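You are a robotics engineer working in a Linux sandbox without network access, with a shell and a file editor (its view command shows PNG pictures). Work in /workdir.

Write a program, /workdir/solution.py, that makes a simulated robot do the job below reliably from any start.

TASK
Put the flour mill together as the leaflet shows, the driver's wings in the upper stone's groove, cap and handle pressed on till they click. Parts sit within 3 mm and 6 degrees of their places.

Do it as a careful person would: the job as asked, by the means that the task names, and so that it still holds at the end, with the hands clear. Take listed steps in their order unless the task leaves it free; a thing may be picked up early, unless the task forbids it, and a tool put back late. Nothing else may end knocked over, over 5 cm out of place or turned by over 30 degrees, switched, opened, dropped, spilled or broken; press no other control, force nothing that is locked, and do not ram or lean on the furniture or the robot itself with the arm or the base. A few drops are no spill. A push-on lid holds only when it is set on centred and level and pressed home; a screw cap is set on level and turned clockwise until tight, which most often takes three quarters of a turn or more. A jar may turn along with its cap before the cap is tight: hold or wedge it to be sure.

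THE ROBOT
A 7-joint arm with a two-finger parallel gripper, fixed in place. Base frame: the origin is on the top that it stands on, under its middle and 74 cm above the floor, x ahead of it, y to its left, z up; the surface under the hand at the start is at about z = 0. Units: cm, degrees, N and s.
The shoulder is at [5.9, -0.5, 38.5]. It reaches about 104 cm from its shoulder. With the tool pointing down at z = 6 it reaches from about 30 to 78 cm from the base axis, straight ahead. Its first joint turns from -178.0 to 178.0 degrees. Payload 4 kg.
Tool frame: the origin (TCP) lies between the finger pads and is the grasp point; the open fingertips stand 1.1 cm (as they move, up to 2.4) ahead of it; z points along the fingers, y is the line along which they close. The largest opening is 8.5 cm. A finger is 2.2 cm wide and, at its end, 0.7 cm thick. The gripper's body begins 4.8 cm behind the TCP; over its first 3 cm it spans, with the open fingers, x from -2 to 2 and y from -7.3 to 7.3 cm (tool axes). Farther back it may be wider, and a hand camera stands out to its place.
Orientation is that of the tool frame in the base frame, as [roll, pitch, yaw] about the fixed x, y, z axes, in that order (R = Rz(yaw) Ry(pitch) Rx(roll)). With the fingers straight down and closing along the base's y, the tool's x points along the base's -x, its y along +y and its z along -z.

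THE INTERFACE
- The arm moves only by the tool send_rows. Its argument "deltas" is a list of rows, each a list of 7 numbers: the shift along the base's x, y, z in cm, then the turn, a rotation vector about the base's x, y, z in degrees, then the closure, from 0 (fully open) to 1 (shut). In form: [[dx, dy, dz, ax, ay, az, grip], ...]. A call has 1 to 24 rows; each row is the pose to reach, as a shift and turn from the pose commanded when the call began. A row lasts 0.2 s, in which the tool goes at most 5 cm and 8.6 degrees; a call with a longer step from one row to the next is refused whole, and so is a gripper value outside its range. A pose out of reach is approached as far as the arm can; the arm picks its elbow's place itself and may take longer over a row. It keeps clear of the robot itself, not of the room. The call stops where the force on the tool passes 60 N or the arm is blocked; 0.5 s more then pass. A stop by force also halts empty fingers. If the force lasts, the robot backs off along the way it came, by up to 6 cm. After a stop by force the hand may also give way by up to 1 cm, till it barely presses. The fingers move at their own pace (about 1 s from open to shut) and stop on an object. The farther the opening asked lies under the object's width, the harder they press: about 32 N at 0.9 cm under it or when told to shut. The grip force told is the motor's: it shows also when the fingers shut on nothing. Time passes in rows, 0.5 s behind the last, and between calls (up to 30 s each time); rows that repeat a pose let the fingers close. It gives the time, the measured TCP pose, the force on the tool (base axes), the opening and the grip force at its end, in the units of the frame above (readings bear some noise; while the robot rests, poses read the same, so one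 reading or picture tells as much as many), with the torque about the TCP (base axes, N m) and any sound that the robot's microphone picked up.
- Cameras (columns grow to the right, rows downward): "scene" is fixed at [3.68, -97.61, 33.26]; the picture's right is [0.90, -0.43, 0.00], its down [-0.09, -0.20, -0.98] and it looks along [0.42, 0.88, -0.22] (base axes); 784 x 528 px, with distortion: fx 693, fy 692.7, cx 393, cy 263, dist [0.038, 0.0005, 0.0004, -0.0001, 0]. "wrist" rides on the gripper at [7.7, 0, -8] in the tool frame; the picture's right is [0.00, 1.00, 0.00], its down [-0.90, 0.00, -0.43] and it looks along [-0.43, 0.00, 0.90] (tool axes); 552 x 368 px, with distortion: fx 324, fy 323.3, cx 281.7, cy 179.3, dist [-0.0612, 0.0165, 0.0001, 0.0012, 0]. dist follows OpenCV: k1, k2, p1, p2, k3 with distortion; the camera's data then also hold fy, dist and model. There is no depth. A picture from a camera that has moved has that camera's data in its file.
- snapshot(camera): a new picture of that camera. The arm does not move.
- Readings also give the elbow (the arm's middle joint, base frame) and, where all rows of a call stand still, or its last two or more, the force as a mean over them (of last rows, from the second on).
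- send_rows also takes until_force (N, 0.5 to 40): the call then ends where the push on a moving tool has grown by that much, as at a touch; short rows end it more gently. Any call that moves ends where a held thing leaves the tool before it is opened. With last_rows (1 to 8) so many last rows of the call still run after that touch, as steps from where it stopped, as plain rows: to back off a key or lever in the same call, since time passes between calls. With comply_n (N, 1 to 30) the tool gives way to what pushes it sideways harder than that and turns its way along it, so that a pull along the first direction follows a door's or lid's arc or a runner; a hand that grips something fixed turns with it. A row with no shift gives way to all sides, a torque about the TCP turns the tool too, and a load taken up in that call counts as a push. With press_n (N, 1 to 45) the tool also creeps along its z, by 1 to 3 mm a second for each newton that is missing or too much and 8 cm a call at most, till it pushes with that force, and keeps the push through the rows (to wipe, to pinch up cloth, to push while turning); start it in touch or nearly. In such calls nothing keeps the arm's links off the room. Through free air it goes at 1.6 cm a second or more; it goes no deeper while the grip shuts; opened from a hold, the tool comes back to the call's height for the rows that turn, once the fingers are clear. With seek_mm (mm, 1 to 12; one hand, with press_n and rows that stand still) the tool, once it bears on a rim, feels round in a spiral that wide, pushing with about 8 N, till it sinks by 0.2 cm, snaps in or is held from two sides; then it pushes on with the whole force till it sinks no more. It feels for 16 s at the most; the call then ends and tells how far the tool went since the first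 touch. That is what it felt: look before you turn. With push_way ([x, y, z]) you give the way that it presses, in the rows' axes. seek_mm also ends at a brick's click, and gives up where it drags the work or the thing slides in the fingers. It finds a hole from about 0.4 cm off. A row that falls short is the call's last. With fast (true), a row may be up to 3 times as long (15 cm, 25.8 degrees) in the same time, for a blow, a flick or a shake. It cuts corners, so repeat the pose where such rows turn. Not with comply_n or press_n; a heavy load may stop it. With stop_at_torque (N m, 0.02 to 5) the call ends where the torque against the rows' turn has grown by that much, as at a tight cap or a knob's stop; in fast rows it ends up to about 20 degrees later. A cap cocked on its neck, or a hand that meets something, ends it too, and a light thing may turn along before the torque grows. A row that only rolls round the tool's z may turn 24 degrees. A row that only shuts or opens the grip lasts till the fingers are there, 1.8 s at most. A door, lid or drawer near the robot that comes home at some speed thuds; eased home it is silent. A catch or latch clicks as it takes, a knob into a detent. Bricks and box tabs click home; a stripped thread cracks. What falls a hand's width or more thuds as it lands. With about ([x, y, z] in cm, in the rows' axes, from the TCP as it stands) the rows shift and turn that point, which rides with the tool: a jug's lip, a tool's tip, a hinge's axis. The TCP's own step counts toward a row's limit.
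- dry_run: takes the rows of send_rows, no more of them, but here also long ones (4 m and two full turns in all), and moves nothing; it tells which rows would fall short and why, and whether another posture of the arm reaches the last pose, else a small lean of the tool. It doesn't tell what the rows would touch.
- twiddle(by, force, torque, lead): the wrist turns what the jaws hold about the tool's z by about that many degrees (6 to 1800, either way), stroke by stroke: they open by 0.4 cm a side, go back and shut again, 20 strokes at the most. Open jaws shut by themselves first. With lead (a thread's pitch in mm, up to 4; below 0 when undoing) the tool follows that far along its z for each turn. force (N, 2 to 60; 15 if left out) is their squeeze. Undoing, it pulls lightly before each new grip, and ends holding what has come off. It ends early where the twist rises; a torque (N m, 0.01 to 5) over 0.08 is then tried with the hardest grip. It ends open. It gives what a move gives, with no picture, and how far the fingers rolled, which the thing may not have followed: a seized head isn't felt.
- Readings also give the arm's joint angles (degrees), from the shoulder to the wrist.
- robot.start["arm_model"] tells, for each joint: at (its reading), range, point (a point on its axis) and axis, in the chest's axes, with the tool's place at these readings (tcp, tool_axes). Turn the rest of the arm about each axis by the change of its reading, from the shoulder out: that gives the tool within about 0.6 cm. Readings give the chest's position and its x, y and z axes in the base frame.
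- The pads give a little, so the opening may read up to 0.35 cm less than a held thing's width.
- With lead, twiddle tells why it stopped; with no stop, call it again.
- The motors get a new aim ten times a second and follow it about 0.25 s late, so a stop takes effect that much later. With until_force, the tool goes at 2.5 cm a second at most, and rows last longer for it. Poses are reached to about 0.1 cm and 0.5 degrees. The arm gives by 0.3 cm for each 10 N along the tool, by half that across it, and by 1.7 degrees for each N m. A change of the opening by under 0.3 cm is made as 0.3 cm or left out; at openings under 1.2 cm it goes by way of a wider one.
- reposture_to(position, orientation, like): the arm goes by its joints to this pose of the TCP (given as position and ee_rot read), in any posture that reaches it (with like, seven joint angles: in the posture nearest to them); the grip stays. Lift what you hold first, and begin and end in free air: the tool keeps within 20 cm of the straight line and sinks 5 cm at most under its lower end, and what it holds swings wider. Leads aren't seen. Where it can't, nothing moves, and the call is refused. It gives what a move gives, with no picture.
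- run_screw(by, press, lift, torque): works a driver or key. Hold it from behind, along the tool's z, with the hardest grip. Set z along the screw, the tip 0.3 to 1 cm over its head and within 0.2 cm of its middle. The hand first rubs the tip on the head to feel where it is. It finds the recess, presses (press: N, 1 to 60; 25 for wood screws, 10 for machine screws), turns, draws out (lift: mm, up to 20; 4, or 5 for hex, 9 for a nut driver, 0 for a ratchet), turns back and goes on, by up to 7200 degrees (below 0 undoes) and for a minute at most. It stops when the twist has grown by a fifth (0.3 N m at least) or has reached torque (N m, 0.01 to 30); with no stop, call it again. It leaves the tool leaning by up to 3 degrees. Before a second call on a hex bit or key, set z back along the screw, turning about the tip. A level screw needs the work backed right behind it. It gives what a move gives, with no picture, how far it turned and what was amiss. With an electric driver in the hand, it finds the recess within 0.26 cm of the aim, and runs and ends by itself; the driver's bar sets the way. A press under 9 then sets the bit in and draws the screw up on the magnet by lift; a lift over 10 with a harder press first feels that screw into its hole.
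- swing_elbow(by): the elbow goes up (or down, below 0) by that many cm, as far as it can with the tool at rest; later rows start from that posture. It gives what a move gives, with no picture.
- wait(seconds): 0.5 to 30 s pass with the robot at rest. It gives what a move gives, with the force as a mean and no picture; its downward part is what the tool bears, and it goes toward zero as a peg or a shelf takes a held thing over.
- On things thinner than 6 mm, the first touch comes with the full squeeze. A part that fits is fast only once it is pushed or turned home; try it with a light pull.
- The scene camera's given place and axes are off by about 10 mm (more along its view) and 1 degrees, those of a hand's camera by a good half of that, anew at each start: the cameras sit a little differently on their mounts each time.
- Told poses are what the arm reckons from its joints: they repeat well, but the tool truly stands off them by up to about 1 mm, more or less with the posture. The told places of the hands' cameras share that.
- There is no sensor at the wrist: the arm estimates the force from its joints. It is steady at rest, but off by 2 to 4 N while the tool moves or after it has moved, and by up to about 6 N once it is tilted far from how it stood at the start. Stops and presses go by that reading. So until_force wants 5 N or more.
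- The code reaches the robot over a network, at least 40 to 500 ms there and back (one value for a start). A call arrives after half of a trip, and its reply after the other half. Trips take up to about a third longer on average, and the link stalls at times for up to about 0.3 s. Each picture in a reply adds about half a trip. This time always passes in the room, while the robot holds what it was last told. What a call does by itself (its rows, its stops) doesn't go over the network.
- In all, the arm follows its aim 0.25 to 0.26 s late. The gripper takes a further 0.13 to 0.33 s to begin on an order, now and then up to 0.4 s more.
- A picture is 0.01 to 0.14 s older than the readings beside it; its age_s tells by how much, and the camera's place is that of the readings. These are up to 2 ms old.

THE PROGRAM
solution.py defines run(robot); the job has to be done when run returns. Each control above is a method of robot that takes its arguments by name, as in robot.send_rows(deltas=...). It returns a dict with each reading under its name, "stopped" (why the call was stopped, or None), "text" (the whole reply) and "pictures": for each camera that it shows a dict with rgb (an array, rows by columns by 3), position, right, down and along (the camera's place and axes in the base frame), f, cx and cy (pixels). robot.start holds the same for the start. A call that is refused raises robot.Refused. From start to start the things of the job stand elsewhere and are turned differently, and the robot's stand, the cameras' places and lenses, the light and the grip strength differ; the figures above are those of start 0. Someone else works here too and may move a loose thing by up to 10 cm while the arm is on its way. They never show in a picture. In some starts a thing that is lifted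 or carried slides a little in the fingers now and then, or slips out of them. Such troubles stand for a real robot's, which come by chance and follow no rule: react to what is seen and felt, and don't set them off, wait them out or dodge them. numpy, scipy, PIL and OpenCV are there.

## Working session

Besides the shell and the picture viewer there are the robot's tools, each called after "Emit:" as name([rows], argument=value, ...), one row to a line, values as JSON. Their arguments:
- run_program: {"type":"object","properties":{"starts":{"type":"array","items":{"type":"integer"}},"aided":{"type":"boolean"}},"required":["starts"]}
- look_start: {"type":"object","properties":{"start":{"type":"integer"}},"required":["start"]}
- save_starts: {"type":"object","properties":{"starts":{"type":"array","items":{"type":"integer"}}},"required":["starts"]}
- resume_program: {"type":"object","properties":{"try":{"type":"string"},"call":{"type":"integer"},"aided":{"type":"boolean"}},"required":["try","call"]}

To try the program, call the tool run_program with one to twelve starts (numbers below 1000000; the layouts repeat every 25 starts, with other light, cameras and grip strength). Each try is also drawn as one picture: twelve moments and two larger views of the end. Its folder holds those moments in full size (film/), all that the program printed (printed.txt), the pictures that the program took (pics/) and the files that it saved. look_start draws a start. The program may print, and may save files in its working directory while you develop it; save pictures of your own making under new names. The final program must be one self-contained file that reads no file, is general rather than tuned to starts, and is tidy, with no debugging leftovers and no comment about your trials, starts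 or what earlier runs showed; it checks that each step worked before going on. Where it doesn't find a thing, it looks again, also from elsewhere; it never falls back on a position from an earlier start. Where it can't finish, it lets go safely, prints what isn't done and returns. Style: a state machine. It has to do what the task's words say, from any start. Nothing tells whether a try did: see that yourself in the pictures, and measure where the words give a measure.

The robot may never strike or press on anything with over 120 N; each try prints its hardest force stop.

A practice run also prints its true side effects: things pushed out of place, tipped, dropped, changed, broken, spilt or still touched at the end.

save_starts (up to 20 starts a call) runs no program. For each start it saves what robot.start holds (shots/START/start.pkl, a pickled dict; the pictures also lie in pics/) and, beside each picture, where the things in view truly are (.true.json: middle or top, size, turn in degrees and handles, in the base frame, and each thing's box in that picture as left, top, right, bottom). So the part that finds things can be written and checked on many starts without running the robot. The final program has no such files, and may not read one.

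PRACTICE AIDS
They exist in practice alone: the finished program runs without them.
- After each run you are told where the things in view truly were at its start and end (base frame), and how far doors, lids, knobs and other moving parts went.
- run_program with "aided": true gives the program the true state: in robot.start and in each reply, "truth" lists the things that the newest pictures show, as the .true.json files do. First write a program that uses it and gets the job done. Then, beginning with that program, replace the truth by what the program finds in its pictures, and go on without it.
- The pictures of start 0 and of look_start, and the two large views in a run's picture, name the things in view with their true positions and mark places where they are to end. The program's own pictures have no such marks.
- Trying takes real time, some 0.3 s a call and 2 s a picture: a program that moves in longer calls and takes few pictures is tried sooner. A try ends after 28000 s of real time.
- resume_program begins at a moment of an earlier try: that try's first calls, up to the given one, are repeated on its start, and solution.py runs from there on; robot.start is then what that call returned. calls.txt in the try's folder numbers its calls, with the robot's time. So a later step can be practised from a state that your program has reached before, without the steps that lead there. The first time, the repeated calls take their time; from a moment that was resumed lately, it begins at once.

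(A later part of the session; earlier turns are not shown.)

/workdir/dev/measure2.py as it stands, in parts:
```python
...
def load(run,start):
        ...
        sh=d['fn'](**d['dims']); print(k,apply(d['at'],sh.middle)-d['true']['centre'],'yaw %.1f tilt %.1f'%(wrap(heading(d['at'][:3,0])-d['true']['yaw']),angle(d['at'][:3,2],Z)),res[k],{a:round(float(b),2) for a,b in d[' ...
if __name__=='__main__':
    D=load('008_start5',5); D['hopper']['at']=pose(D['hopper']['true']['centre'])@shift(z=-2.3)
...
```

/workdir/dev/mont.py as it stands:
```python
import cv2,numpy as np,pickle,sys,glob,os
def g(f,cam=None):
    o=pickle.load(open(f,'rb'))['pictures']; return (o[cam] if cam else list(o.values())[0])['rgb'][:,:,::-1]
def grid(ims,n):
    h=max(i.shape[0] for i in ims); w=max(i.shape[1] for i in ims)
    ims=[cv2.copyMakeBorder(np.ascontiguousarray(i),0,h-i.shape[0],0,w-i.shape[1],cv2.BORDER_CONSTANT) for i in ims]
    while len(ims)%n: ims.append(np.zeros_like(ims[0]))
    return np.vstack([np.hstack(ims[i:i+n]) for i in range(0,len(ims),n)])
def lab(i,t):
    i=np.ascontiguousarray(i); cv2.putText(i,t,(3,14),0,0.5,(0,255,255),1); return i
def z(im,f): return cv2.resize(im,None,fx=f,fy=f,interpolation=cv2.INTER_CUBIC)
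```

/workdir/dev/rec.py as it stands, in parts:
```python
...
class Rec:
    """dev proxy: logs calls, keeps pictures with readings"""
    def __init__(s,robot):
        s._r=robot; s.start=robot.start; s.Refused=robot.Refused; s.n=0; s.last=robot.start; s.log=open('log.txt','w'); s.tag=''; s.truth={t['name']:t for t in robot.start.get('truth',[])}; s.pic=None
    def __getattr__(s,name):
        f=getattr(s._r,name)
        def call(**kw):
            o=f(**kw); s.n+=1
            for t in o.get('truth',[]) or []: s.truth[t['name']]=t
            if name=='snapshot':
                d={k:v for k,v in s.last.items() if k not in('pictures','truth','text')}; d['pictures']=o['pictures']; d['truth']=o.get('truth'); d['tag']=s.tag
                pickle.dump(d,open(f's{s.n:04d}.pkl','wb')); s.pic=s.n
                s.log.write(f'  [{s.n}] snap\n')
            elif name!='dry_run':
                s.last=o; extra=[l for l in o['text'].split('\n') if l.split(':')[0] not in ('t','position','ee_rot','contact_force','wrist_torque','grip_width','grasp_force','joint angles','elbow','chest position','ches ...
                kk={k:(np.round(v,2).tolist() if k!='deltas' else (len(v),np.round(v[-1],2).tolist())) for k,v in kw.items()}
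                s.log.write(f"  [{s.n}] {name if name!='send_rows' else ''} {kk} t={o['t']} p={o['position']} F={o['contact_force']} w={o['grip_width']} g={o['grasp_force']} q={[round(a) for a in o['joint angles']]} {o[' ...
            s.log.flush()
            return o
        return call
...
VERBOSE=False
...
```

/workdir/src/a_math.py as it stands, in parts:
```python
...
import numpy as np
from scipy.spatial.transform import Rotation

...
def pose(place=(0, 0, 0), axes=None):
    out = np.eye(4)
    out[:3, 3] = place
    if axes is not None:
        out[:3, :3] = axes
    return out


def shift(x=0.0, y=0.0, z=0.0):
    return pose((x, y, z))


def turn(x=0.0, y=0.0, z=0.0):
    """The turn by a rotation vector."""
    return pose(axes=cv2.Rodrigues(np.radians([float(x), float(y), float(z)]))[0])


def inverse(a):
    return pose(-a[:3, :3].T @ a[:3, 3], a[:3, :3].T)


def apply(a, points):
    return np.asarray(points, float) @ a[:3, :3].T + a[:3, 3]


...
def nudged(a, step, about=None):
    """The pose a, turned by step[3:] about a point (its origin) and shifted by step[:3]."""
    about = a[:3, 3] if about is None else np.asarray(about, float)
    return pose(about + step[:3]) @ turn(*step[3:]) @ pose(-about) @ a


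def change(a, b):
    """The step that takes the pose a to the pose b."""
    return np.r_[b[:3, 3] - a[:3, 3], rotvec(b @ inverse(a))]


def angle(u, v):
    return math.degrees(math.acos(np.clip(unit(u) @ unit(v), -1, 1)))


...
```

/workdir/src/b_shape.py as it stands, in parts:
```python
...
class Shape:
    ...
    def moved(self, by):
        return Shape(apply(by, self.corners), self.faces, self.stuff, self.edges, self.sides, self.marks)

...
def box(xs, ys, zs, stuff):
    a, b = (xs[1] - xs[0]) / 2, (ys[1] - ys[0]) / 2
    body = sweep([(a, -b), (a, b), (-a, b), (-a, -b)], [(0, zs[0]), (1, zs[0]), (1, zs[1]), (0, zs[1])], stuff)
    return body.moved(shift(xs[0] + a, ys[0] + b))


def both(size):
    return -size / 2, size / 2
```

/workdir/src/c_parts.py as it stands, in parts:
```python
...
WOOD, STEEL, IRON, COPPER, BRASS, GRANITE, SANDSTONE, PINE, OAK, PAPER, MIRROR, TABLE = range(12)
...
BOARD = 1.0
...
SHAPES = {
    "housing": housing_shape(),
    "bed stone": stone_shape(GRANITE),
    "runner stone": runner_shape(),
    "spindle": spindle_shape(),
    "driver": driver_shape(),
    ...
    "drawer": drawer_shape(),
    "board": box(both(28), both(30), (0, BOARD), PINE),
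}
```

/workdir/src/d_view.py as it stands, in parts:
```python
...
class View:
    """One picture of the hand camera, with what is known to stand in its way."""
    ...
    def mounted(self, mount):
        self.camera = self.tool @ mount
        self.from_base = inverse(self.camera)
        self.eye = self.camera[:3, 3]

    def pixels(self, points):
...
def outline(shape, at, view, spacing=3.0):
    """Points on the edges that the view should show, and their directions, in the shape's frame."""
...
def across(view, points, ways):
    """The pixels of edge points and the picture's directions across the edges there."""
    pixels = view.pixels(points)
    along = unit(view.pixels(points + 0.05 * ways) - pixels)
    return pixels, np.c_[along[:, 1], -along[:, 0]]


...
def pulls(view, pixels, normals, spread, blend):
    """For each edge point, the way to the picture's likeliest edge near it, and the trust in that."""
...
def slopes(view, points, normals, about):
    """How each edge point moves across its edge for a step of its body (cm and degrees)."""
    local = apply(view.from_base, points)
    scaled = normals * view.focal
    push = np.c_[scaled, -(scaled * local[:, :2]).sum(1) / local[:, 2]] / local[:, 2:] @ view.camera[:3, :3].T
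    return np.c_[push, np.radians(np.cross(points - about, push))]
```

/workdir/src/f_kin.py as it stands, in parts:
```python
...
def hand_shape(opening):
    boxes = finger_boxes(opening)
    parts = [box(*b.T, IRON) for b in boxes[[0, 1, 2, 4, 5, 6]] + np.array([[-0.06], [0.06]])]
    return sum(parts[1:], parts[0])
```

View /workdir/start0/pics/000_scene.png

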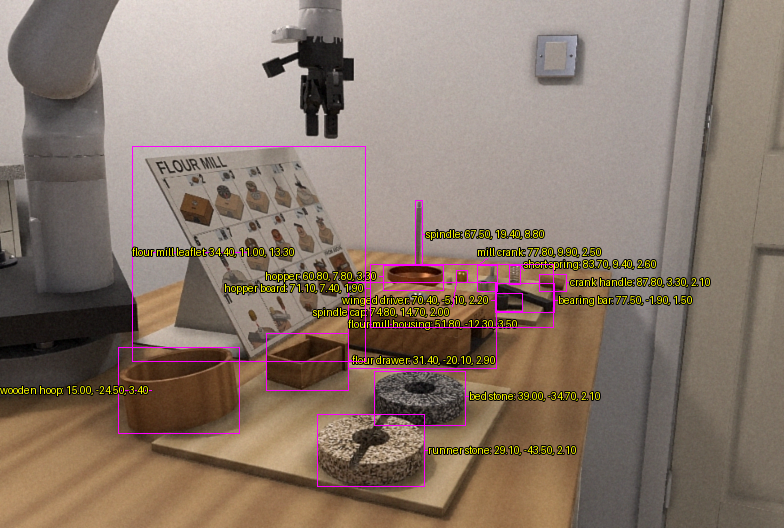

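```bash
cd /workdir/dev && cat > m1.py <<'E'
from mont import *
for s in (0,1):
    fs=sorted(glob.glob(f'../runs/009_start{s}/s0*.pkl'))
    ims=[lab(g(f),os.path.basename(f)+' '+pickle.load(open(f,'rb'))['tag']) for f in fs]
    cv2.imwrite(f'../tmp/sv{s}.png',grid([ims[i] for i in (0,1,2,3,4,5,9,11,12,13,15,16)],3))
E
python m1.py
```

```text
(no output)
```

View /workdir/tmp/sv0.png

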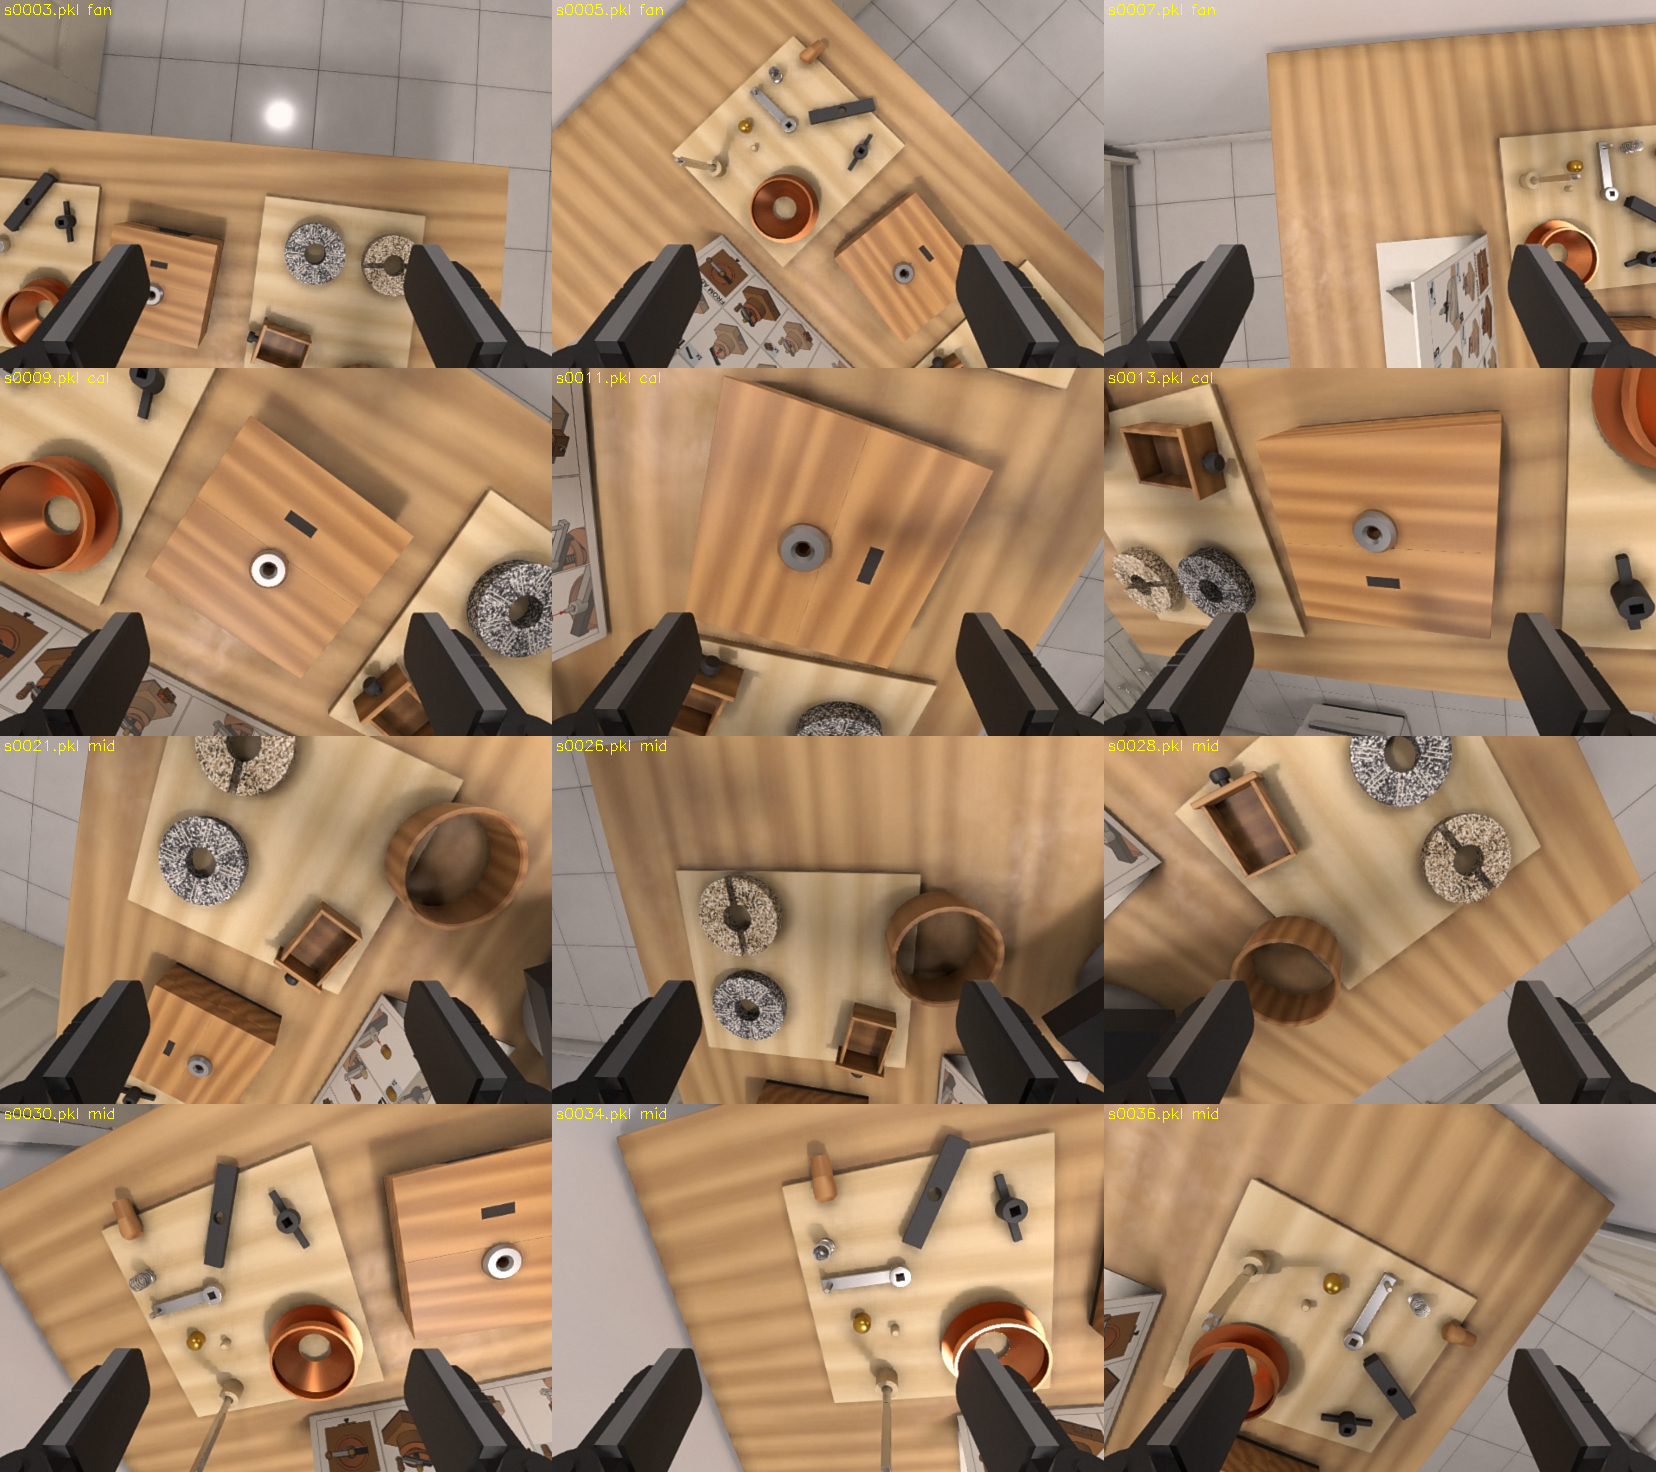

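View /workdir/tmp/sv1.png

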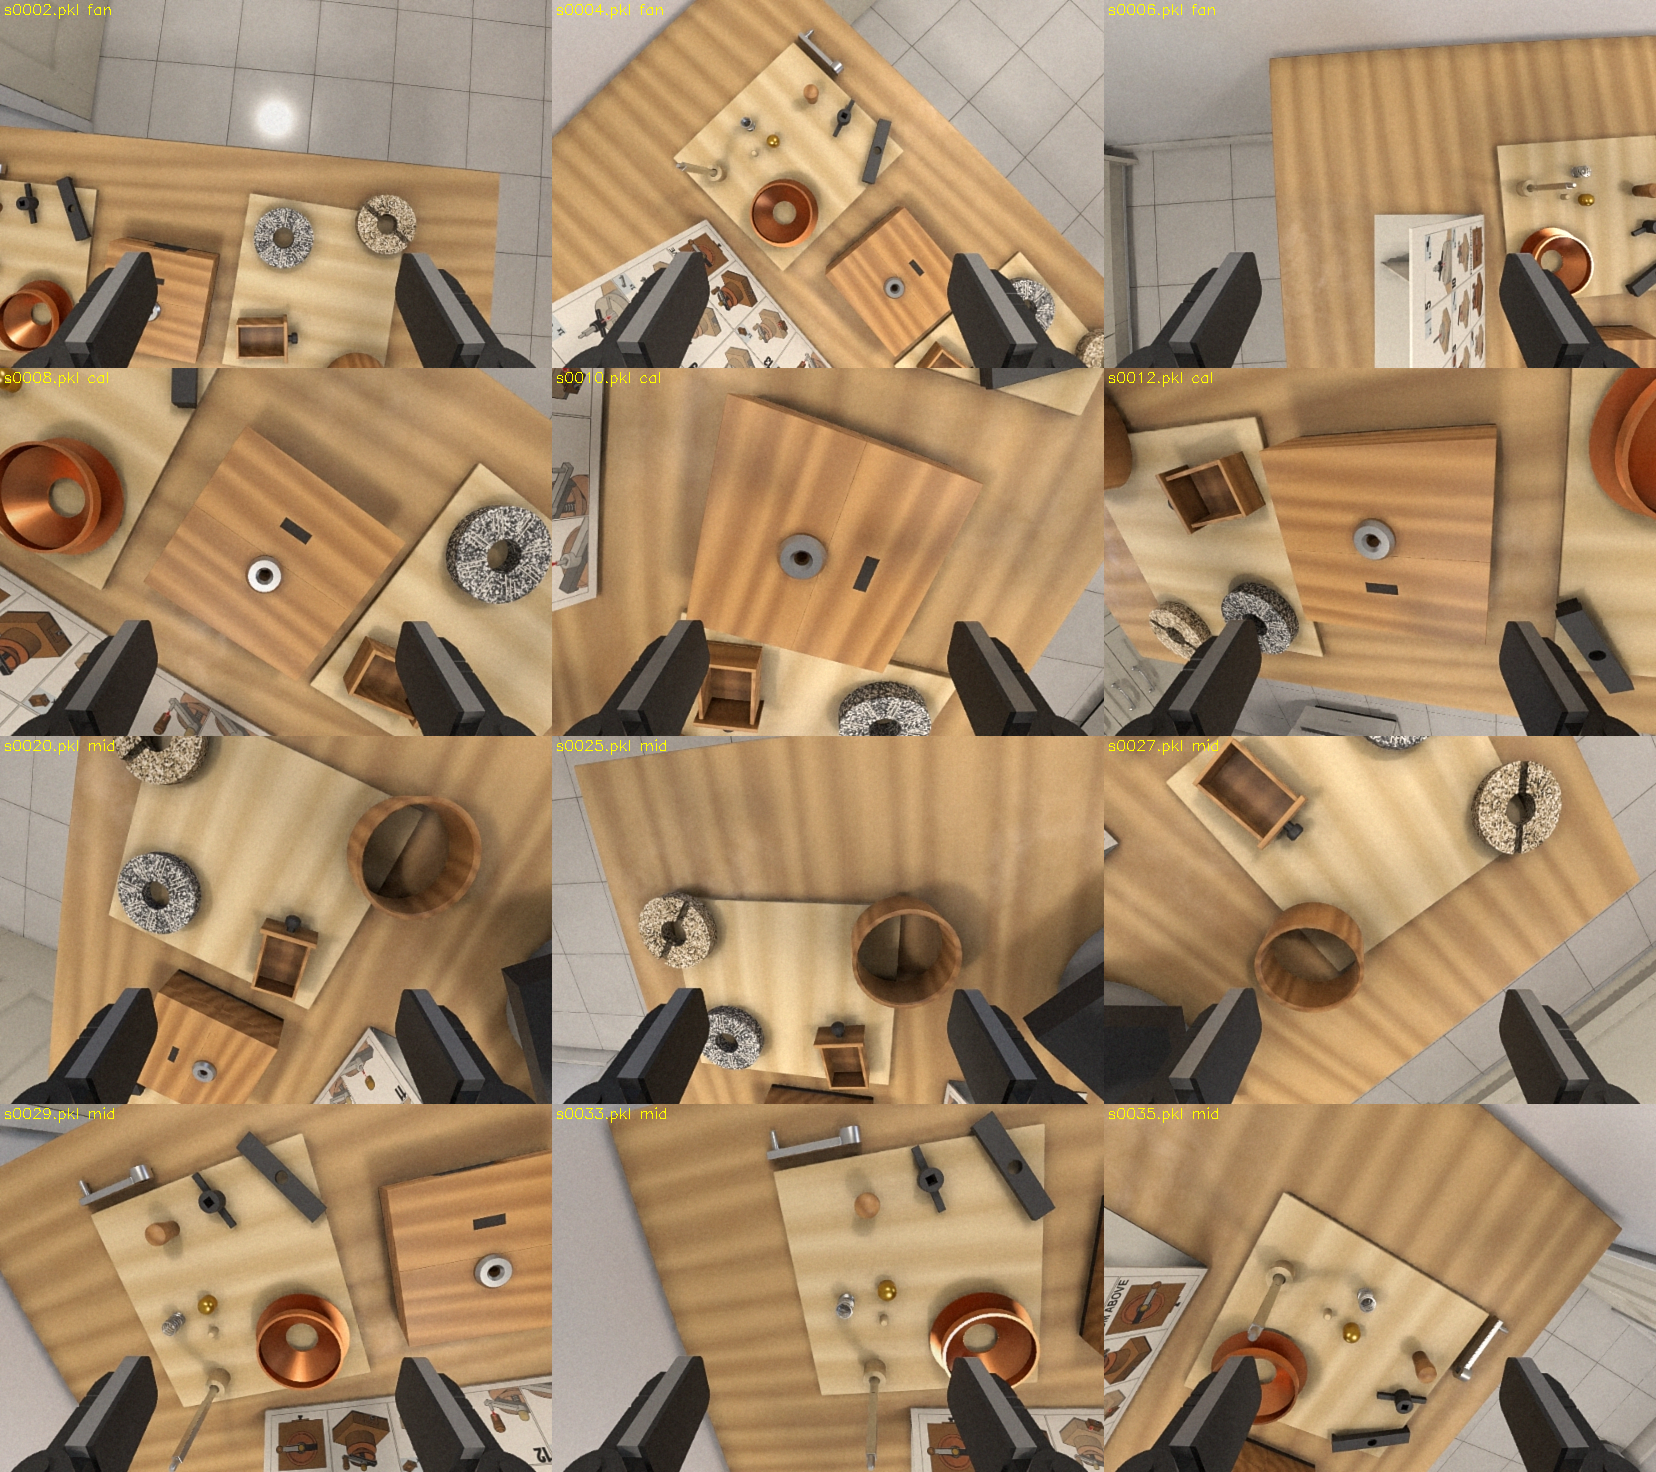

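```bash
cd /workdir && cat > dev/lib.py <<'E'
import glob,pickle,os,sys,json,time
for _f in sorted(glob.glob('/workdir/src/[a-m]_*.py')): exec(compile(open(_f).read(),_f,'exec'))
exec(open('/workdir/dev/rec.py').read()); VERBOSE=True
from mont import grid,lab,z as zoom
NOM=pose([7.68,0.01,-8.1],turn(y=-25.5)[:3,:3]@np.array([[0,-1,0],[1,0,0],[0,0,1.]]))
def tool_of(r): return pose(r['position'],Rotation.from_euler('xyz',r['ee_rot'],degrees=True).as_matrix())
def campose(c): return pose(c['position'],np.c_[c['right'],c['down'],c['along']])
TN={'housing':'flour mill housing','bed stone':'bed stone','runner stone':'runner stone','hoop':'wooden hoop','hopper':'hopper','driver':'winged driver','bar':'bearing bar','crank':'mill crank','cap':'spindle cap','handle':'crank handle','spring':'short spring','spindle':'spindle','drawer':'flour drawer','leaflet':'flour mill leaflet','board1':'hopper board','board2':'millstone board'}
SURVEY=[0,1,2,3,4,6,7,8,9,11]
def load(run):
    out=[];T={}
    for f in sorted(glob.glob(f'/workdir/runs/{run}/s0*.pkl')):
        d=pickle.load(open(f,'rb')); d['file']=os.path.basename(f)[:-4]; out.append(d)
        for t in d.get('truth') or []: T[t['name']]=t
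    return out,T
def draw(v,items,f=1.0,crop=None,size=330):
    im=np.clip(v.rgb[:,:,::-1],0,255).astype(np.uint8); P=[v.pixels(apply(at,outline(sh,at,v,4)[0])) for sh,at in items]
    if crop is not None:
        px=v.pixels(apply(items[crop][1],items[crop][0].corners)); lo=px.min(0);hi=px.max(0); c=(lo+hi)/2; h=min(max(hi-lo)/2+10,200); s=size/(2*h)
        M=np.array([[s,0,size/2-s*c[0]],[0,s,size/2-s*c[1]]]); im=cv2.warpAffine(im,M,(size,size),flags=cv2.INTER_CUBIC)
    else:
        M=np.array([[f,0,(f-1)/2],[0,f,(f-1)/2]]); im=np.ascontiguousarray(zoom(im,f))
    for i,px in enumerate(P):
        for p in px@M[:,:2].T+M[:,2]: cv2.circle(im,tuple(np.round(p*16).astype(int)),11,[(0,255,0),(255,0,255),(255,255,0),(255,0,0)][i%4],-1,cv2.LINE_AA,4)
    return im
E
cat > dev/t1.py <<'E'
from lib import *
for s in SURVEY[:4]:
    D,T=load(f'009_start{s}')
    M=np.array([change(NOM,inverse(tool_of(d))@campose(d['pictures']['wrist'])) for d in D])
    c=D[0]['pictures']['wrist']
    print(s,M.mean(0),M.std(0).round(3),{k:c[k] for k in c if k in('f','fy','cx','cy','dist','age_s')})
print(D[0]['pictures']['wrist'].keys(), D[0]['pictures']['wrist']['position'],D[0]['pictures']['wrist']['right'],D[0]['position'],D[0]['ee_rot'])
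for k,t in T.items(): print(t)
E
cd dev && python t1.py
```

```text
0 [ 0.01 -0.    0.03  0.02  0.02 -0.  ] [0.03 0.05 0.05 0.05 0.06 0.06] {'f': 324.0, 'cx': 281.7, 'cy': 179.3, 'fy': 323.3, 'dist': array([-0.06,  0.02,  0.  ,  0.  ,  0.  ]), 'age_s': 0.056}
1 [0.04 0.01 0.02 0.02 0.04 0.05] [0.05 0.04 0.02 0.06 0.05 0.11] {'f': 324.0, 'cx': 281.7, 'cy': 179.3, 'fy': 323.3, 'dist': array([-0.06,  0.02,  0.  ,  0.  ,  0.  ]), 'age_s': 0.077}
2 [ 0.04 -0.02 -0.02 -0.04  0.02 -0.08] [0.07 0.05 0.03 0.09 0.08 0.05] {'f': 324.0, 'cx': 281.7, 'cy': 179.3, 'fy': 323.3, 'dist': array([-0.06,  0.02,  0.  ,  0.  ,  0.  ]), 'age_s': 0.032}
3 [ 0.02 -0.04 -0.01 -0.01  0.04 -0.04] [0.05 0.05 0.01 0.04 0.05 0.02] {'f': 324.0, 'cx': 281.7, 'cy': 179.3, 'fy': 323.3, 'dist': array([-0.06,  0.02,  0.  ,  0.  ,  0.  ]), 'age_s': 0.039}
dict_keys(['position', 'right', 'down', 'along', 'f', 'cx', 'cy', 'fy', 'dist', 'model', 'age_s', 'rgb']) [ 50.09 -37.01  57.94] [-0.64 -0.77 -0.  ] [47.75, -35.12, 47.17] [-180.0, -27.9, -39.9]
{'name': 'flour mill housing', 'centre': [55.7, 6.2, 3.5], 'size': [17.0, 16.5, 7.0], 'yaw': 135.0, 'tilt': 0, 'foot_top_z': [0.0, 7.0]}
{'name': 'bed stone', 'centre': [76.5, -4.1, 2.1], 'size': [10.0, 10.0, 2.2], 'yaw': 145.0, 'tilt': 0, 'foot_top_z': [1.0, 3.2]}
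{'name': 'runner stone', 'centre': [87.5, -21.1, 2.1], 'size': [10.0, 10.0, 2.2], 'yaw': -93.0, 'tilt': 12, 'foot_top_z': [-0.5, 4.6]}
{'name': 'wooden hoop', 'centre': [67.3, -29.5, 3.7], 'size': [11.7, 11.7, 5.4], 'yaw': -44.0, 'tilt': 0, 'foot_top_z': [1.0, 6.4]}
{'name': 'flour drawer', 'centre': [61.9, -10.7, 2.9], 'size': [6.6, 10.1, 3.7], 'yaw': -55.0, 'tilt': 0, 'foot_top_z': [1.0, 4.7]}
{'name': 'spindle', 'centre': [23.4, 17.4, 8.8], 'size': [1.0, 1.0, 15.5], 'yaw': 138.0, 'tilt': 0, 'foot_top_z': [1.0, 16.5]}
{'name': 'winged driver', 'centre': [46.2, 17.1, 2.2], 'size': [7.2, 2.3, 2.4], 'yaw': 162.0, 'tilt': 0, 'foot_top_z': [1.0, 3.4]}
{'name': 'short spring', 'centre': [38.1, 29.2, 2.6], 'size': [2.2, 2.1, 3.2], 'yaw': -97.0, 'tilt': 0, 'foot_top_z': [1.0, 4.2]}
{'name': 'hopper', 'centre': [35.4, 11.3, 3.3], 'size': [11.7, 11.7, 4.6], 'yaw': 138.0, 'tilt': 0, 'foot_top_z': [1.0, 5.6]}
{'name': 'bearing bar', 'centre': [42.5, 25.1, 1.9], 'size': [11.4, 2.2, 1.7], 'yaw': 50.0, 'tilt': 0, 'foot_top_z': [1.0, 2.7]}
{'name': 'mill crank', 'centre': [32.3, 28.1, 2.5], 'size': [10.4, 2.3, 2.9], 'yaw': 138.0, 'tilt': 0, 'foot_top_z': [1.0, 3.9]}
{'name': 'crank handle', 'centre': [26.0, 26.6, 2.2], 'size': [2.6, 2.6, 4.6], 'yaw': -160.0, 'tilt': 85, 'foot_top_z': [0.7, 3.7]}
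{'name': 'spindle cap', 'centre': [43.0, 36.5, 1.4], 'size': [2.2, 2.2, 2.0], 'yaw': 73.0, 'tilt': 30, 'foot_top_z': [-0.2, 3.0]}
{'name': 'hopper board', 'centre': [35.2, 21.6, 1.9], 'size': [28.0, 30.0, 3.8], 'yaw': 138.0, 'tilt': 0, 'foot_top_z': [0.0, 3.8]}
{'name': 'flour mill leaflet', 'centre': [33.1, -17.4, 13.3], 'size': [42.0, 19.3, 26.5], 'yaw': 136.0, 'tilt': 0, 'foot_top_z': [0.0, 26.5]}
{'name': 'millstone board', 'centre': [72.5, -15.9, 0.5], 'size': [28.0, 30.0, 1.0], 'yaw': 135.0, 'tilt': 0, 'foot_top_z': [0.0, 1.0]}
```

```bash
cd /workdir && cat > src/e_fit.py <<'E'


def leeway(shifts, turns, axes=np.eye(3)):
    """The weight of a belief that a pose is right to within these spreads along and about the axes."""
    frame = np.kron(np.eye(2), axes[:3, :3])
    return frame @ np.diag(np.r_[shifts * np.ones(3), turns * np.ones(3)] ** -2.0) @ frame.T


def evidence(shape, at, view, spread):
    """The edge points of a shape in a view: places, normals, pulls and weights."""
    points, ways, edges, _ = outline(shape, at, view)
    if len(points) < 4:
        return None
    points = apply(at, points)
    pixels, normals = across(view, points, ways @ at[:3, :3].T)
    pull, trust = pulls(view, pixels, normals, spread, 5 if shape.stuff[0] in (GRANITE, SANDSTONE) else 2)
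    return points, normals, pull, trust / (1 + (pull / spread) ** 2) / (spread * (1 + len(points) / 25))


def fit(shape, at, views, belief, spreads=(4, 3, 3, 2, 2, 1.5, 1.5, 1, 1), about=None, expected=None):
    """Draws a pose onto the edges in the views. Gives it, and the weight that the views gave it."""
    about = shape.middle if about is None else about
    expected = at if expected is None else expected
    for spread in spreads:
        centre = apply(at, about)
        seen, push = np.zeros((6, 6)), belief @ change(at @ pose(about), expected @ pose(about))
        for view in views:
            found = evidence(shape, at, view, spread)
            if found:
                points, normals, pull, weight = found
                rows = slopes(view, points, normals, centre)
                seen += rows.T @ (rows * weight[:, None])
                push += rows.T @ (weight * pull * 1.3)
        at = nudged(at, np.linalg.solve(belief + seen, push), centre)
    return at, seen


def calibrate(things, views, mount, spreads):
    """Fits the camera's place on the hand together with upright things that it saw from several sides."""
    poses, first = [at for _, at in things], mount
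    on_hand, standing = leeway(1.5, 1.5), leeway((5, 5, 0.1), (0.1, 0.1, 10))
    for spread in spreads:
        weights = block_diag(on_hand, *[standing] * len(poses))
        push = weights @ np.concatenate([change(mount, first)]
                                        + [change(now, at) for now, (_, at) in zip(poses, things)])
        for view in views:
            view.mounted(mount)
            for k, (shape, _) in enumerate(things):
                found = evidence(shape, poses[k], view, spread)
                if found:
                    points, normals, pull, weight = found
                    rows = np.zeros((len(points), len(push)))
                    rows[:, :6] = -slopes(view, points, normals, view.eye) @ np.kron(np.eye(2), view.tool[:3, :3])
                    rows[:, 6 * k + 6:6 * k + 12] = slopes(view, points, normals, poses[k][:3, 3])
                    weights += rows.T @ (rows * weight[:, None])
                    push += rows.T @ (weight * pull * 1.3)
        steps = np.linalg.solve(weights, push).reshape(-1, 6)
        mount = nudged(mount, steps[0])
        poses = [nudged(at, step) for at, step in zip(poses, steps[1:])]
    return mount, poses
E
sed -i 's/^from scipy.spatial.transform import Rotation/from scipy.linalg import block_diag\nfrom scipy.spatial import ConvexHull\nfrom scipy.spatial.transform import Rotation/' src/a_math.py
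cat > dev/t2.py <<'E'
from lib import *
HAND=hand_shape(8.52)
def mkviews(D,mount):
    vs=[]
    for d in D:
        c=d['pictures']['wrist']; v=View(c,campose(c)@inverse(NOM),mount); v.screens=[(HAND,v.tool)]; v.tag=d['tag']; v.name=d['file']; vs.append(v)
    return vs
def tpose(T,n,sh=None):
    t=T[TN[n]]; sh=sh or SHAPES[n]; return pose(t['centre'])@turn(z=t['yaw'])@pose(-sh.middle)
if __name__=='__main__':
  out={};ims=[]
  for s in SURVEY:
    D,T=load(f'009_start{s}'); m0=nudged(NOM,np.array([0,0,0.7,0,0,0.])); vs=mkviews(D,m0); cal=[v for v in vs if v.tag=='cal']
    H=tpose(T,'housing'); t=time.time()
    m,(H2,)=calibrate([(SHAPES['housing'],H)],cal,m0,[10,10,8,8,6,6,4,4,3,3,2,2,1.5,1.5,1,1,1])
    for v in vs: v.mounted(m)
    res=[]
    for v in cal:
        p,n,r,w=evidence(SHAPES['housing'],H2,v,1); res.append(np.sqrt((w*r*r).sum()/w.sum()))
    print(s,change(NOM,m),change(H,H2),np.round(res,2),round(time.time()-t,1)); out[s]=(m,H2)
    if s in(0,3): ims+=[draw(v,[(SHAPES['housing'],H2)]) for v in cal[:3]]
  pickle.dump(out,open('../tmp/cal.pkl','wb'))
E
cd dev && python t2.py
```

```text
0 [-0.63  0.23  0.83 -0.04  0.06  0.36] [-0.02  0.01  0.09  0.02 -0.01 -0.27] [0.3  0.29 0.24 0.3  0.26 0.29] 1.3
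1 [-0.02  0.15  0.24 -0.32  0.63 -0.18] [ 0.02 -0.07  0.12  0.01  0.   -0.05] [0.28 0.33 0.43 0.4  0.52 0.38] 1.3
2 [-0.7  -0.14  1.49 -0.22 -0.33 -0.67] [ 0.08 -0.05  0.08 -0.01 -0.03  0.6 ] [0.32 0.31 0.37 0.32 0.3  0.31] 1.4
3 [-0.46  0.5   1.1  -0.4   0.05 -0.47] [ 0.09 -0.04  0.13 -0.   -0.    0.32] [0.27 0.34 0.35 0.34 0.61 0.46] 1.3
4 [-0.34  0.01 -0.32 -0.17  0.44 -0.29] [ 0.03  0.03  0.13 -0.   -0.01  0.53] [0.37 0.33 0.37 0.46 0.41 0.43] 1.3
6 [-0.33 -0.74  0.7  -0.29 -0.26 -0.55] [ 0.03  0.05  0.02 -0.01 -0.01  0.17] [0.24 0.37 0.31 0.33 0.28 0.33] 1.3
7 [-0.32  0.23  0.29  0.16  0.24 -0.36] [ 0.01 -0.05  0.13 -0.01  0.01 -0.28] [0.27 0.26 0.24 0.28 0.29 0.33] 1.3
8 [-0.33  0.51 -0.01 -0.05  0.12  0.32] [ 0.11  0.09  0.06 -0.01 -0.    0.26] [0.31 0.34 0.37 0.33 0.31 0.46] 1.3
9 [ 0.06 -0.03 -0.64 -0.59  0.35 -0.28] [ 0.16  0.02  0.07  0.01  0.02 -0.02] [0.47 0.56 0.41 0.42 0.41 0.45] 1.3
11 [-0.36 -0.02  1.21 -0.4  -0.3   0.15] [ 0.03 -0.05  0.01  0.   -0.01  0.23] [0.25 0.29 0.28 0.3  0.32 0.27] 1.3
```

```bash
cd /workdir/dev && cat > t3.py <<'E'
from t2 import *
C=pickle.load(open('../tmp/cal.pkl','rb'))
def leaf(lean=29.,y0=-9.4,L=30.,t=0.3):
    return box(both(42),(0,t),(0,L),PAPER).moved(shift(0,y0,0.4)@turn(x=-lean))+box(both(42),both(19.3),(0,0.3),PAPER)
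ims=[]
for s in (0,2,3):
    D,T=load(f'009_start{s}'); vs=mkviews(D,C[s][0]); t=T[TN['leaflet']]
    at=pose([*t['centre'][:2],0])@turn(z=t['yaw']); sh=leaf()
    best=sorted(vs,key=lambda v:-len(outline(sh,at,v)[0]))[:3]
    ims+=[draw(v,[(sh,at)]) for v in best]
cv2.imwrite('../tmp/m.png',grid(ims,3))
E
python t3.py
```

```text
(no output)
```

View /workdir/tmp/m.png

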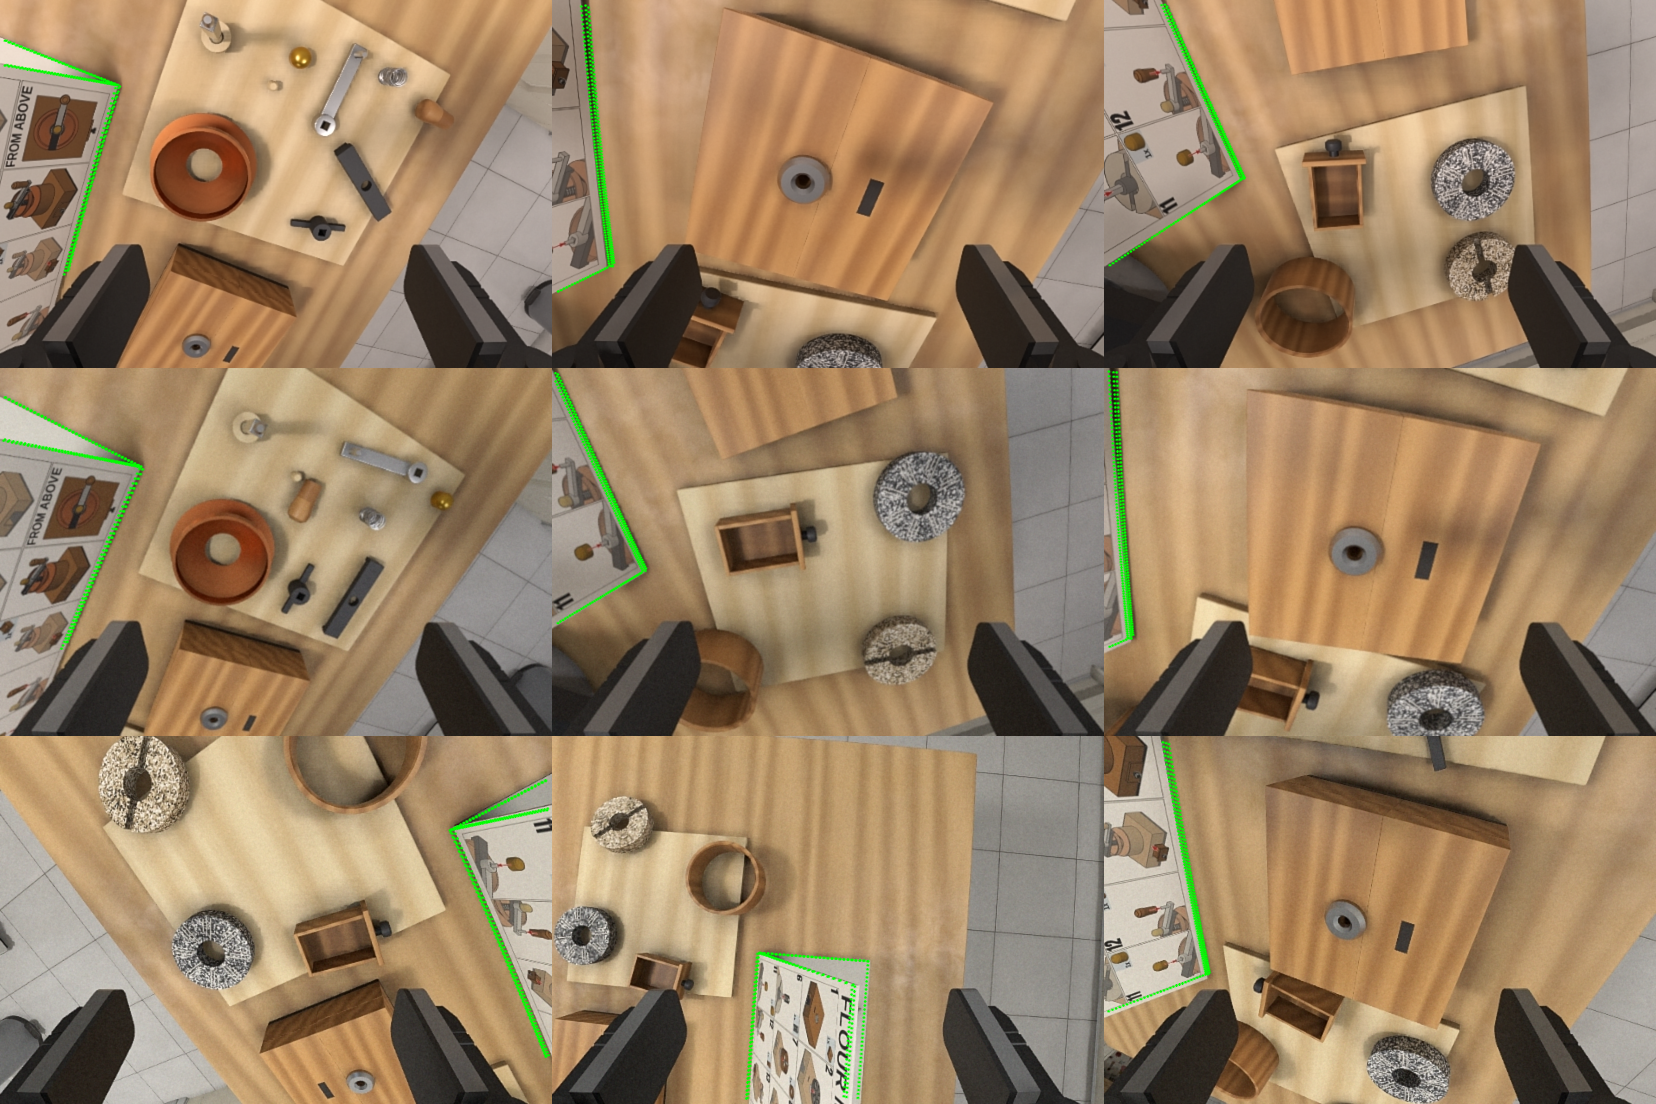

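```bash
cd /workdir && python - <<'E'
s=open('src/c_parts.py').read()
s=s.replace('''    "board": box(both(28), both(30), (0, BOARD), PINE),
''','''    "board": box(both(28), both(30), (0, BOARD), PINE),
    "leaflet": (box(both(42), (0, 0.3), (0, 30.2), PAPER).moved(shift(0, -9.4, 0.4) @ turn(x=-30))
                + box(both(42), both(19.3), (0, 0.3), PAPER)),
''')
open('src/c_parts.py','w').write(s)
E
cd dev && cat > t4.py <<'E'
from t2 import *
C=pickle.load(open('../tmp/cal.pkl','rb'))
def quality(sh,at,vs):
    q=[]
    for v in vs:
        e=evidence(sh,at,v,1.0)
        if e: q.append(e[3].sum()/len(e[3])*(1+len(e[3])/25))
    return np.mean(q)
out={}
for s in SURVEY:
    D,T=load(f'009_start{s}'); vs=mkviews(D,C[s][0]); W={'housing':C[s][1]}; line=[]
    for n in ('leaflet','board1','board2','hopper','bed stone','runner stone','hoop','drawer','bar','driver','crank','cap','spring','handle','spindle'):
        sh=SHAPES['board' if n[:5]=='board' else n]; t=T[TN[n]]; at=tpose(T,n,sh)
        if n[:5]=='board' or n=='leaflet': at=pose([*t['centre'][:2],0])@turn(z=t['yaw'])
        use=[v for v in vs if v.tag=='mid' or n=='leaflet']
        cands=[at]
        if t['tilt']>3:
            cands=[pose(t['centre'])@turn(z=a)@turn(x=t['tilt'])@turn(z=-a+(t['yaw'] if t['tilt']<45 else a))@pose(-sh.middle) for a in range(0,360,30)]
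        fits=[fit(sh,c,use,leeway(0.5,(6,6,10)),(2,2,1.5,1.5) if len(cands)>1 else (2,2,1.5,1.5,1,1))[0] for c in cands]
        at=max(fits,key=lambda a:quality(sh,a,use)); at=fit(sh,at,use,leeway(0.5,(6,6,10)),(1.5,1,1))[0]; W[n]=at
        d=apply(at,sh.middle)-t['centre']
        if n[:5]=='board' or n=='leaflet': d[2]=at[2,3]
        line.append(f"{n[:6]} {d[0]:.2f} {d[1]:.2f} {d[2]:.2f} t{angle(at[:3,2],Z)-t['tilt']:.0f} q{quality(sh,at,use):.2f}")
        for v in vs: v.screens.append((sh,at)) if n[:5]!='board' else None
    print(s,' | '.join(line)); out[s]=W
pickle.dump(out,open('../tmp/world.pkl','wb'))
E
time python t4.py
```

```text
0 leafle 0.21 -0.02 0.25 t0 q0.40 | board1 -0.06 0.18 0.03 t0 q0.41 | board2 -0.03 0.05 0.00 t0 q0.47 | hopper -0.05 0.13 0.14 t0 q0.54 | bed st -0.01 -0.01 0.16 t1 q0.44 | runner -0.10 0.10 0.15 t1 q0.40 | hoop -0.02 0.17 0.17 t0 q0.50 | drawer 0.04 0.03 0.14 t0 q0.51 | bar -0.09 0.03 0.16 t0 q0.53 | driver -0.09 0.11 0.17 t0 q0.55 | crank -0.05 0.06 0.09 t1 q0.47 | cap -0.00 0.08 0.12 t5 q0.59 | spring -0.01 0.05 0.02 t5 q0.29 | handle -0.05 -0.06 0.15 t0 q0.55 | spindl 0.06 0.16 0.12 t0 q0.42
1 leafle 0.36 -0.13 0.18 t1 q0.32 | board1 0.10 0.03 0.09 t0 q0.40 | board2 -0.01 -0.16 0.01 t0 q0.39 | hopper 0.05 0.03 0.14 t1 q0.51 | bed st 0.11 -0.23 0.11 t1 q0.39 | runner -0.15 -0.18 0.11 t2 q0.40 | hoop 0.06 0.06 0.12 t-0 q0.42 | drawer 0.16 -0.15 0.11 t1 q0.46 | bar 0.00 -0.05 0.09 t0 q0.53 | driver -0.01 -0.10 0.16 t0 q0.52 | crank -0.23 -0.03 0.05 t-2 q0.24 | cap 0.09 -0.00 0.08 t1 q0.51 | spring 0.16 -0.10 0.09 t3 q0.28 | handle -0.01 -0.17 0.17 t2 q0.52 | spindl 0.18 0.19 0.21 t1 q0.36
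2 leafle 0.18 -0.30 0.21 t0 q0.44 | board1 0.05 0.02 -0.00 t0 q0.46 | board2 0.04 -0.02 -0.05 t0 q0.45 | hopper 0.10 -0.08 0.11 t0 q0.52 | bed st 0.18 0.04 0.11 t0 q0.46 | runner 0.07 -0.07 0.10 t0 q0.47 | hoop -0.02 -0.07 0.07 t0 q0.49 | drawer 0.07 -0.04 -0.01 t0 q0.56 | bar 0.10 -0.03 0.11 t1 q0.52 | driver 0.17 0.01 0.13 t0 q0.44 | crank 0.12 0.03 0.08 t3 q0.52 | cap 0.16 0.05 0.09 t7 q0.56 | spring 0.18 -0.01 0.08 t1 q0.30 | handle 0.05 0.02 0.07 t-1 q0.55 | spindl 0.04 -0.00 0.01 t0 q0.42
3 leafle 0.12 -0.15 0.00 t1 q0.28 | board1 0.19 -0.02 -0.00 t0 q0.37 | board2 -0.01 -0.15 0.06 t1 q0.33 | hopper 0.31 0.01 0.12 t1 q0.45 | bed st -0.06 -0.06 0.00 t2 q0.32 | runner 0.19 -0.06 -0.12 t-1 q0.29 | hoop 0.12 -0.24 0.24 t1 q0.39 | drawer -0.03 -0.21 0.16 t0 q0.39 | bar 0.15 0.12 0.09 t1 q0.57 | driver 0.22 0.06 0.01 t2 q0.44 | crank 0.13 0.03 -0.03 t1 q0.35 | cap -0.02 0.13 -0.01 t-3 q0.47 | spring 0.09 0.06 -0.15 t1 q0.23 | handle 0.05 -0.12 -0.09 t0 q0.46 | spindl 0.11 -0.20 0.11 t1 q0.25
4 leafle 0.36 0.01 0.26 t1 q0.40 | board1 0.07 -0.01 0.00 t0 q0.48 | board2 0.01 -0.00 0.02 t0 q0.41 | hopper 0.06 0.00 0.13 t0 q0.46 | bed st -0.07 0.08 0.13 t1 q0.49 | runner 0.01 0.19 0.08 t1 q0.43 | hoop 0.06 -0.01 0.12 t0 q0.49 | drawer -0.02 -0.03 0.12 t1 q0.55 | bar 0.04 0.05 0.02 t7 q0.57 | driver 0.10 0.03 0.10 t0 q0.59 | crank 0.06 -0.01 0.09 t2 q0.53 | cap 0.01 -0.05 0.05 t5 q0.54 | spring -0.02 -0.05 0.12 t0 q0.34 | handle -0.02 0.02 0.01 t-1 q0.46 | spindl 0.07 -0.11 0.07 t0 q0.36
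6 leafle 0.20 0.22 0.18 t0 q0.41 | board1 0.01 0.07 -0.05 t0 q0.41 | board2 0.04 -0.03 -0.05 t0 q0.39 | hopper 0.08 0.10 0.04 t0 q0.56 | bed st 0.03 0.03 0.03 t1 q0.36 | runner 0.13 -0.01 0.00 t0 q0.36 | hoop 0.04 -0.01 0.06 t0 q0.50 | drawer 0.13 0.04 0.04 t0 q0.48 | bar 0.09 0.17 0.09 t1 q0.58 | driver -0.00 0.15 0.06 t1 q0.64 | crank -0.05 0.16 0.11 t0 q0.54 | cap 0.03 0.11 0.00 t5 q0.64 | spring -0.01 0.00 0.00 t2 q0.29 | handle 0.01 0.08 0.07 t0 q0.49 | spindl -0.00 0.08 0.00 t0 q0.38
7 leafle 0.24 0.10 0.35 t1 q0.39 | board1 0.00 -0.03 0.01 t0 q0.49 | board2 0.00 -0.04 -0.01 t0 q0.41 | hopper -0.02 -0.07 0.15 t0 q0.58 | bed st -0.03 0.04 0.12 t1 q0.48 | runner 0.05 0.04 0.07 t0 q0.37 | hoop 0.02 0.00 0.10 t0 q0.50 | drawer 0.01 -0.01 0.03 t0 q0.39 | bar 0.04 -0.01 0.03 t1 q0.53 | driver -0.01 -0.08 0.10 t0 q0.71 | crank 0.04 -0.11 0.04 t2 q0.47 | cap -0.03 -0.12 0.07 t1 q0.65 | spring -0.11 -0.11 -0.07 t2 q0.26 | handle 0.05 -0.02 0.01 t-0 q0.51 | spindl -0.03 -0.08 0.12 t0 q0.38
8 leafle 0.21 0.29 0.18 t0 q0.42 | board1 0.08 0.14 -0.06 t0 q0.42 | board2 0.13 0.04 -0.06 t0 q0.44 | hopper -0.00 0.06 0.03 t0 q0.54 | bed st 0.06 0.14 0.10 t0 q0.46 | runner 0.08 0.04 0.12 t0 q0.45 | hoop 0.05 -0.02 0.01 t0 q0.53 | drawer 0.03 0.13 -0.02 t1 q0.51 | bar 0.12 0.12 -0.01 t3 q0.55 | driver 0.04 0.10 -0.05 t1 q0.56 | crank 0.12 0.19 0.04 t2 q0.45 | cap 0.06 0.11 -0.05 t6 q0.49 | spring 0.11 0.17 -0.00 t3 q0.28 | handle 0.17 0.14 -0.05 t-1 q0.46 | spindl 0.01 0.12 -0.02 t0 q0.36
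9 leafle 0.56 0.13 0.15 t1 q0.37 | board1 0.13 0.18 -0.02 t0 q0.48 | board2 0.08 0.03 -0.02 t0 q0.42 | hopper 0.25 0.08 0.02 t0 q0.39 | bed st 0.08 0.18 0.05 t0 q0.44 | runner 0.23 0.25 0.03 t0 q0.45 | hoop 0.20 0.02 0.02 t1 q0.42 | drawer 0.05 0.01 -0.08 t1 q0.47 | bar 0.17 0.31 0.04 t5 q0.48 | driver 0.11 0.16 -0.04 t1 q0.59 | crank 0.11 0.08 0.02 t1 q0.52 | cap -0.02 0.12 -0.04 t6 q0.38 | spring 0.08 0.15 0.01 t3 q0.32 | handle 0.04 0.20 0.02 t-2 q0.55 | spindl 0.10 0.05 0.06 t0 q0.38
11 leafle 0.18 -0.10 0.22 t1 q0.28 | board1 -0.01 0.05 -0.04 t0 q0.40 | board2 0.04 -0.10 -0.11 t0 q0.40 | hopper 0.10 0.07 0.09 t0 q0.58 | bed st 0.15 -0.02 0.06 t0 q0.36 | runner 0.05 -0.09 0.13 t0 q0.43 | hoop 0.05 -0.08 0.10 t-0 q0.51 | drawer 0.07 -0.10 -0.03 t0 q0.49 | bar 0.14 0.04 0.04 t2 q0.61 | driver 0.02 0.10 0.08 t0 q0.63 | crank 0.07 0.09 0.06 t2 q0.51 | cap 0.09 0.09 0.01 t4 q0.64 | spring 0.09 -0.01 -0.11 t5 q0.23 | handle -0.01 0.04 0.11 t-1 q0.57 | spindl 0.04 0.10 0.01 t0 q0.37
real	0m41.621s
user	0m44.351s
sys	0m0.386s
```

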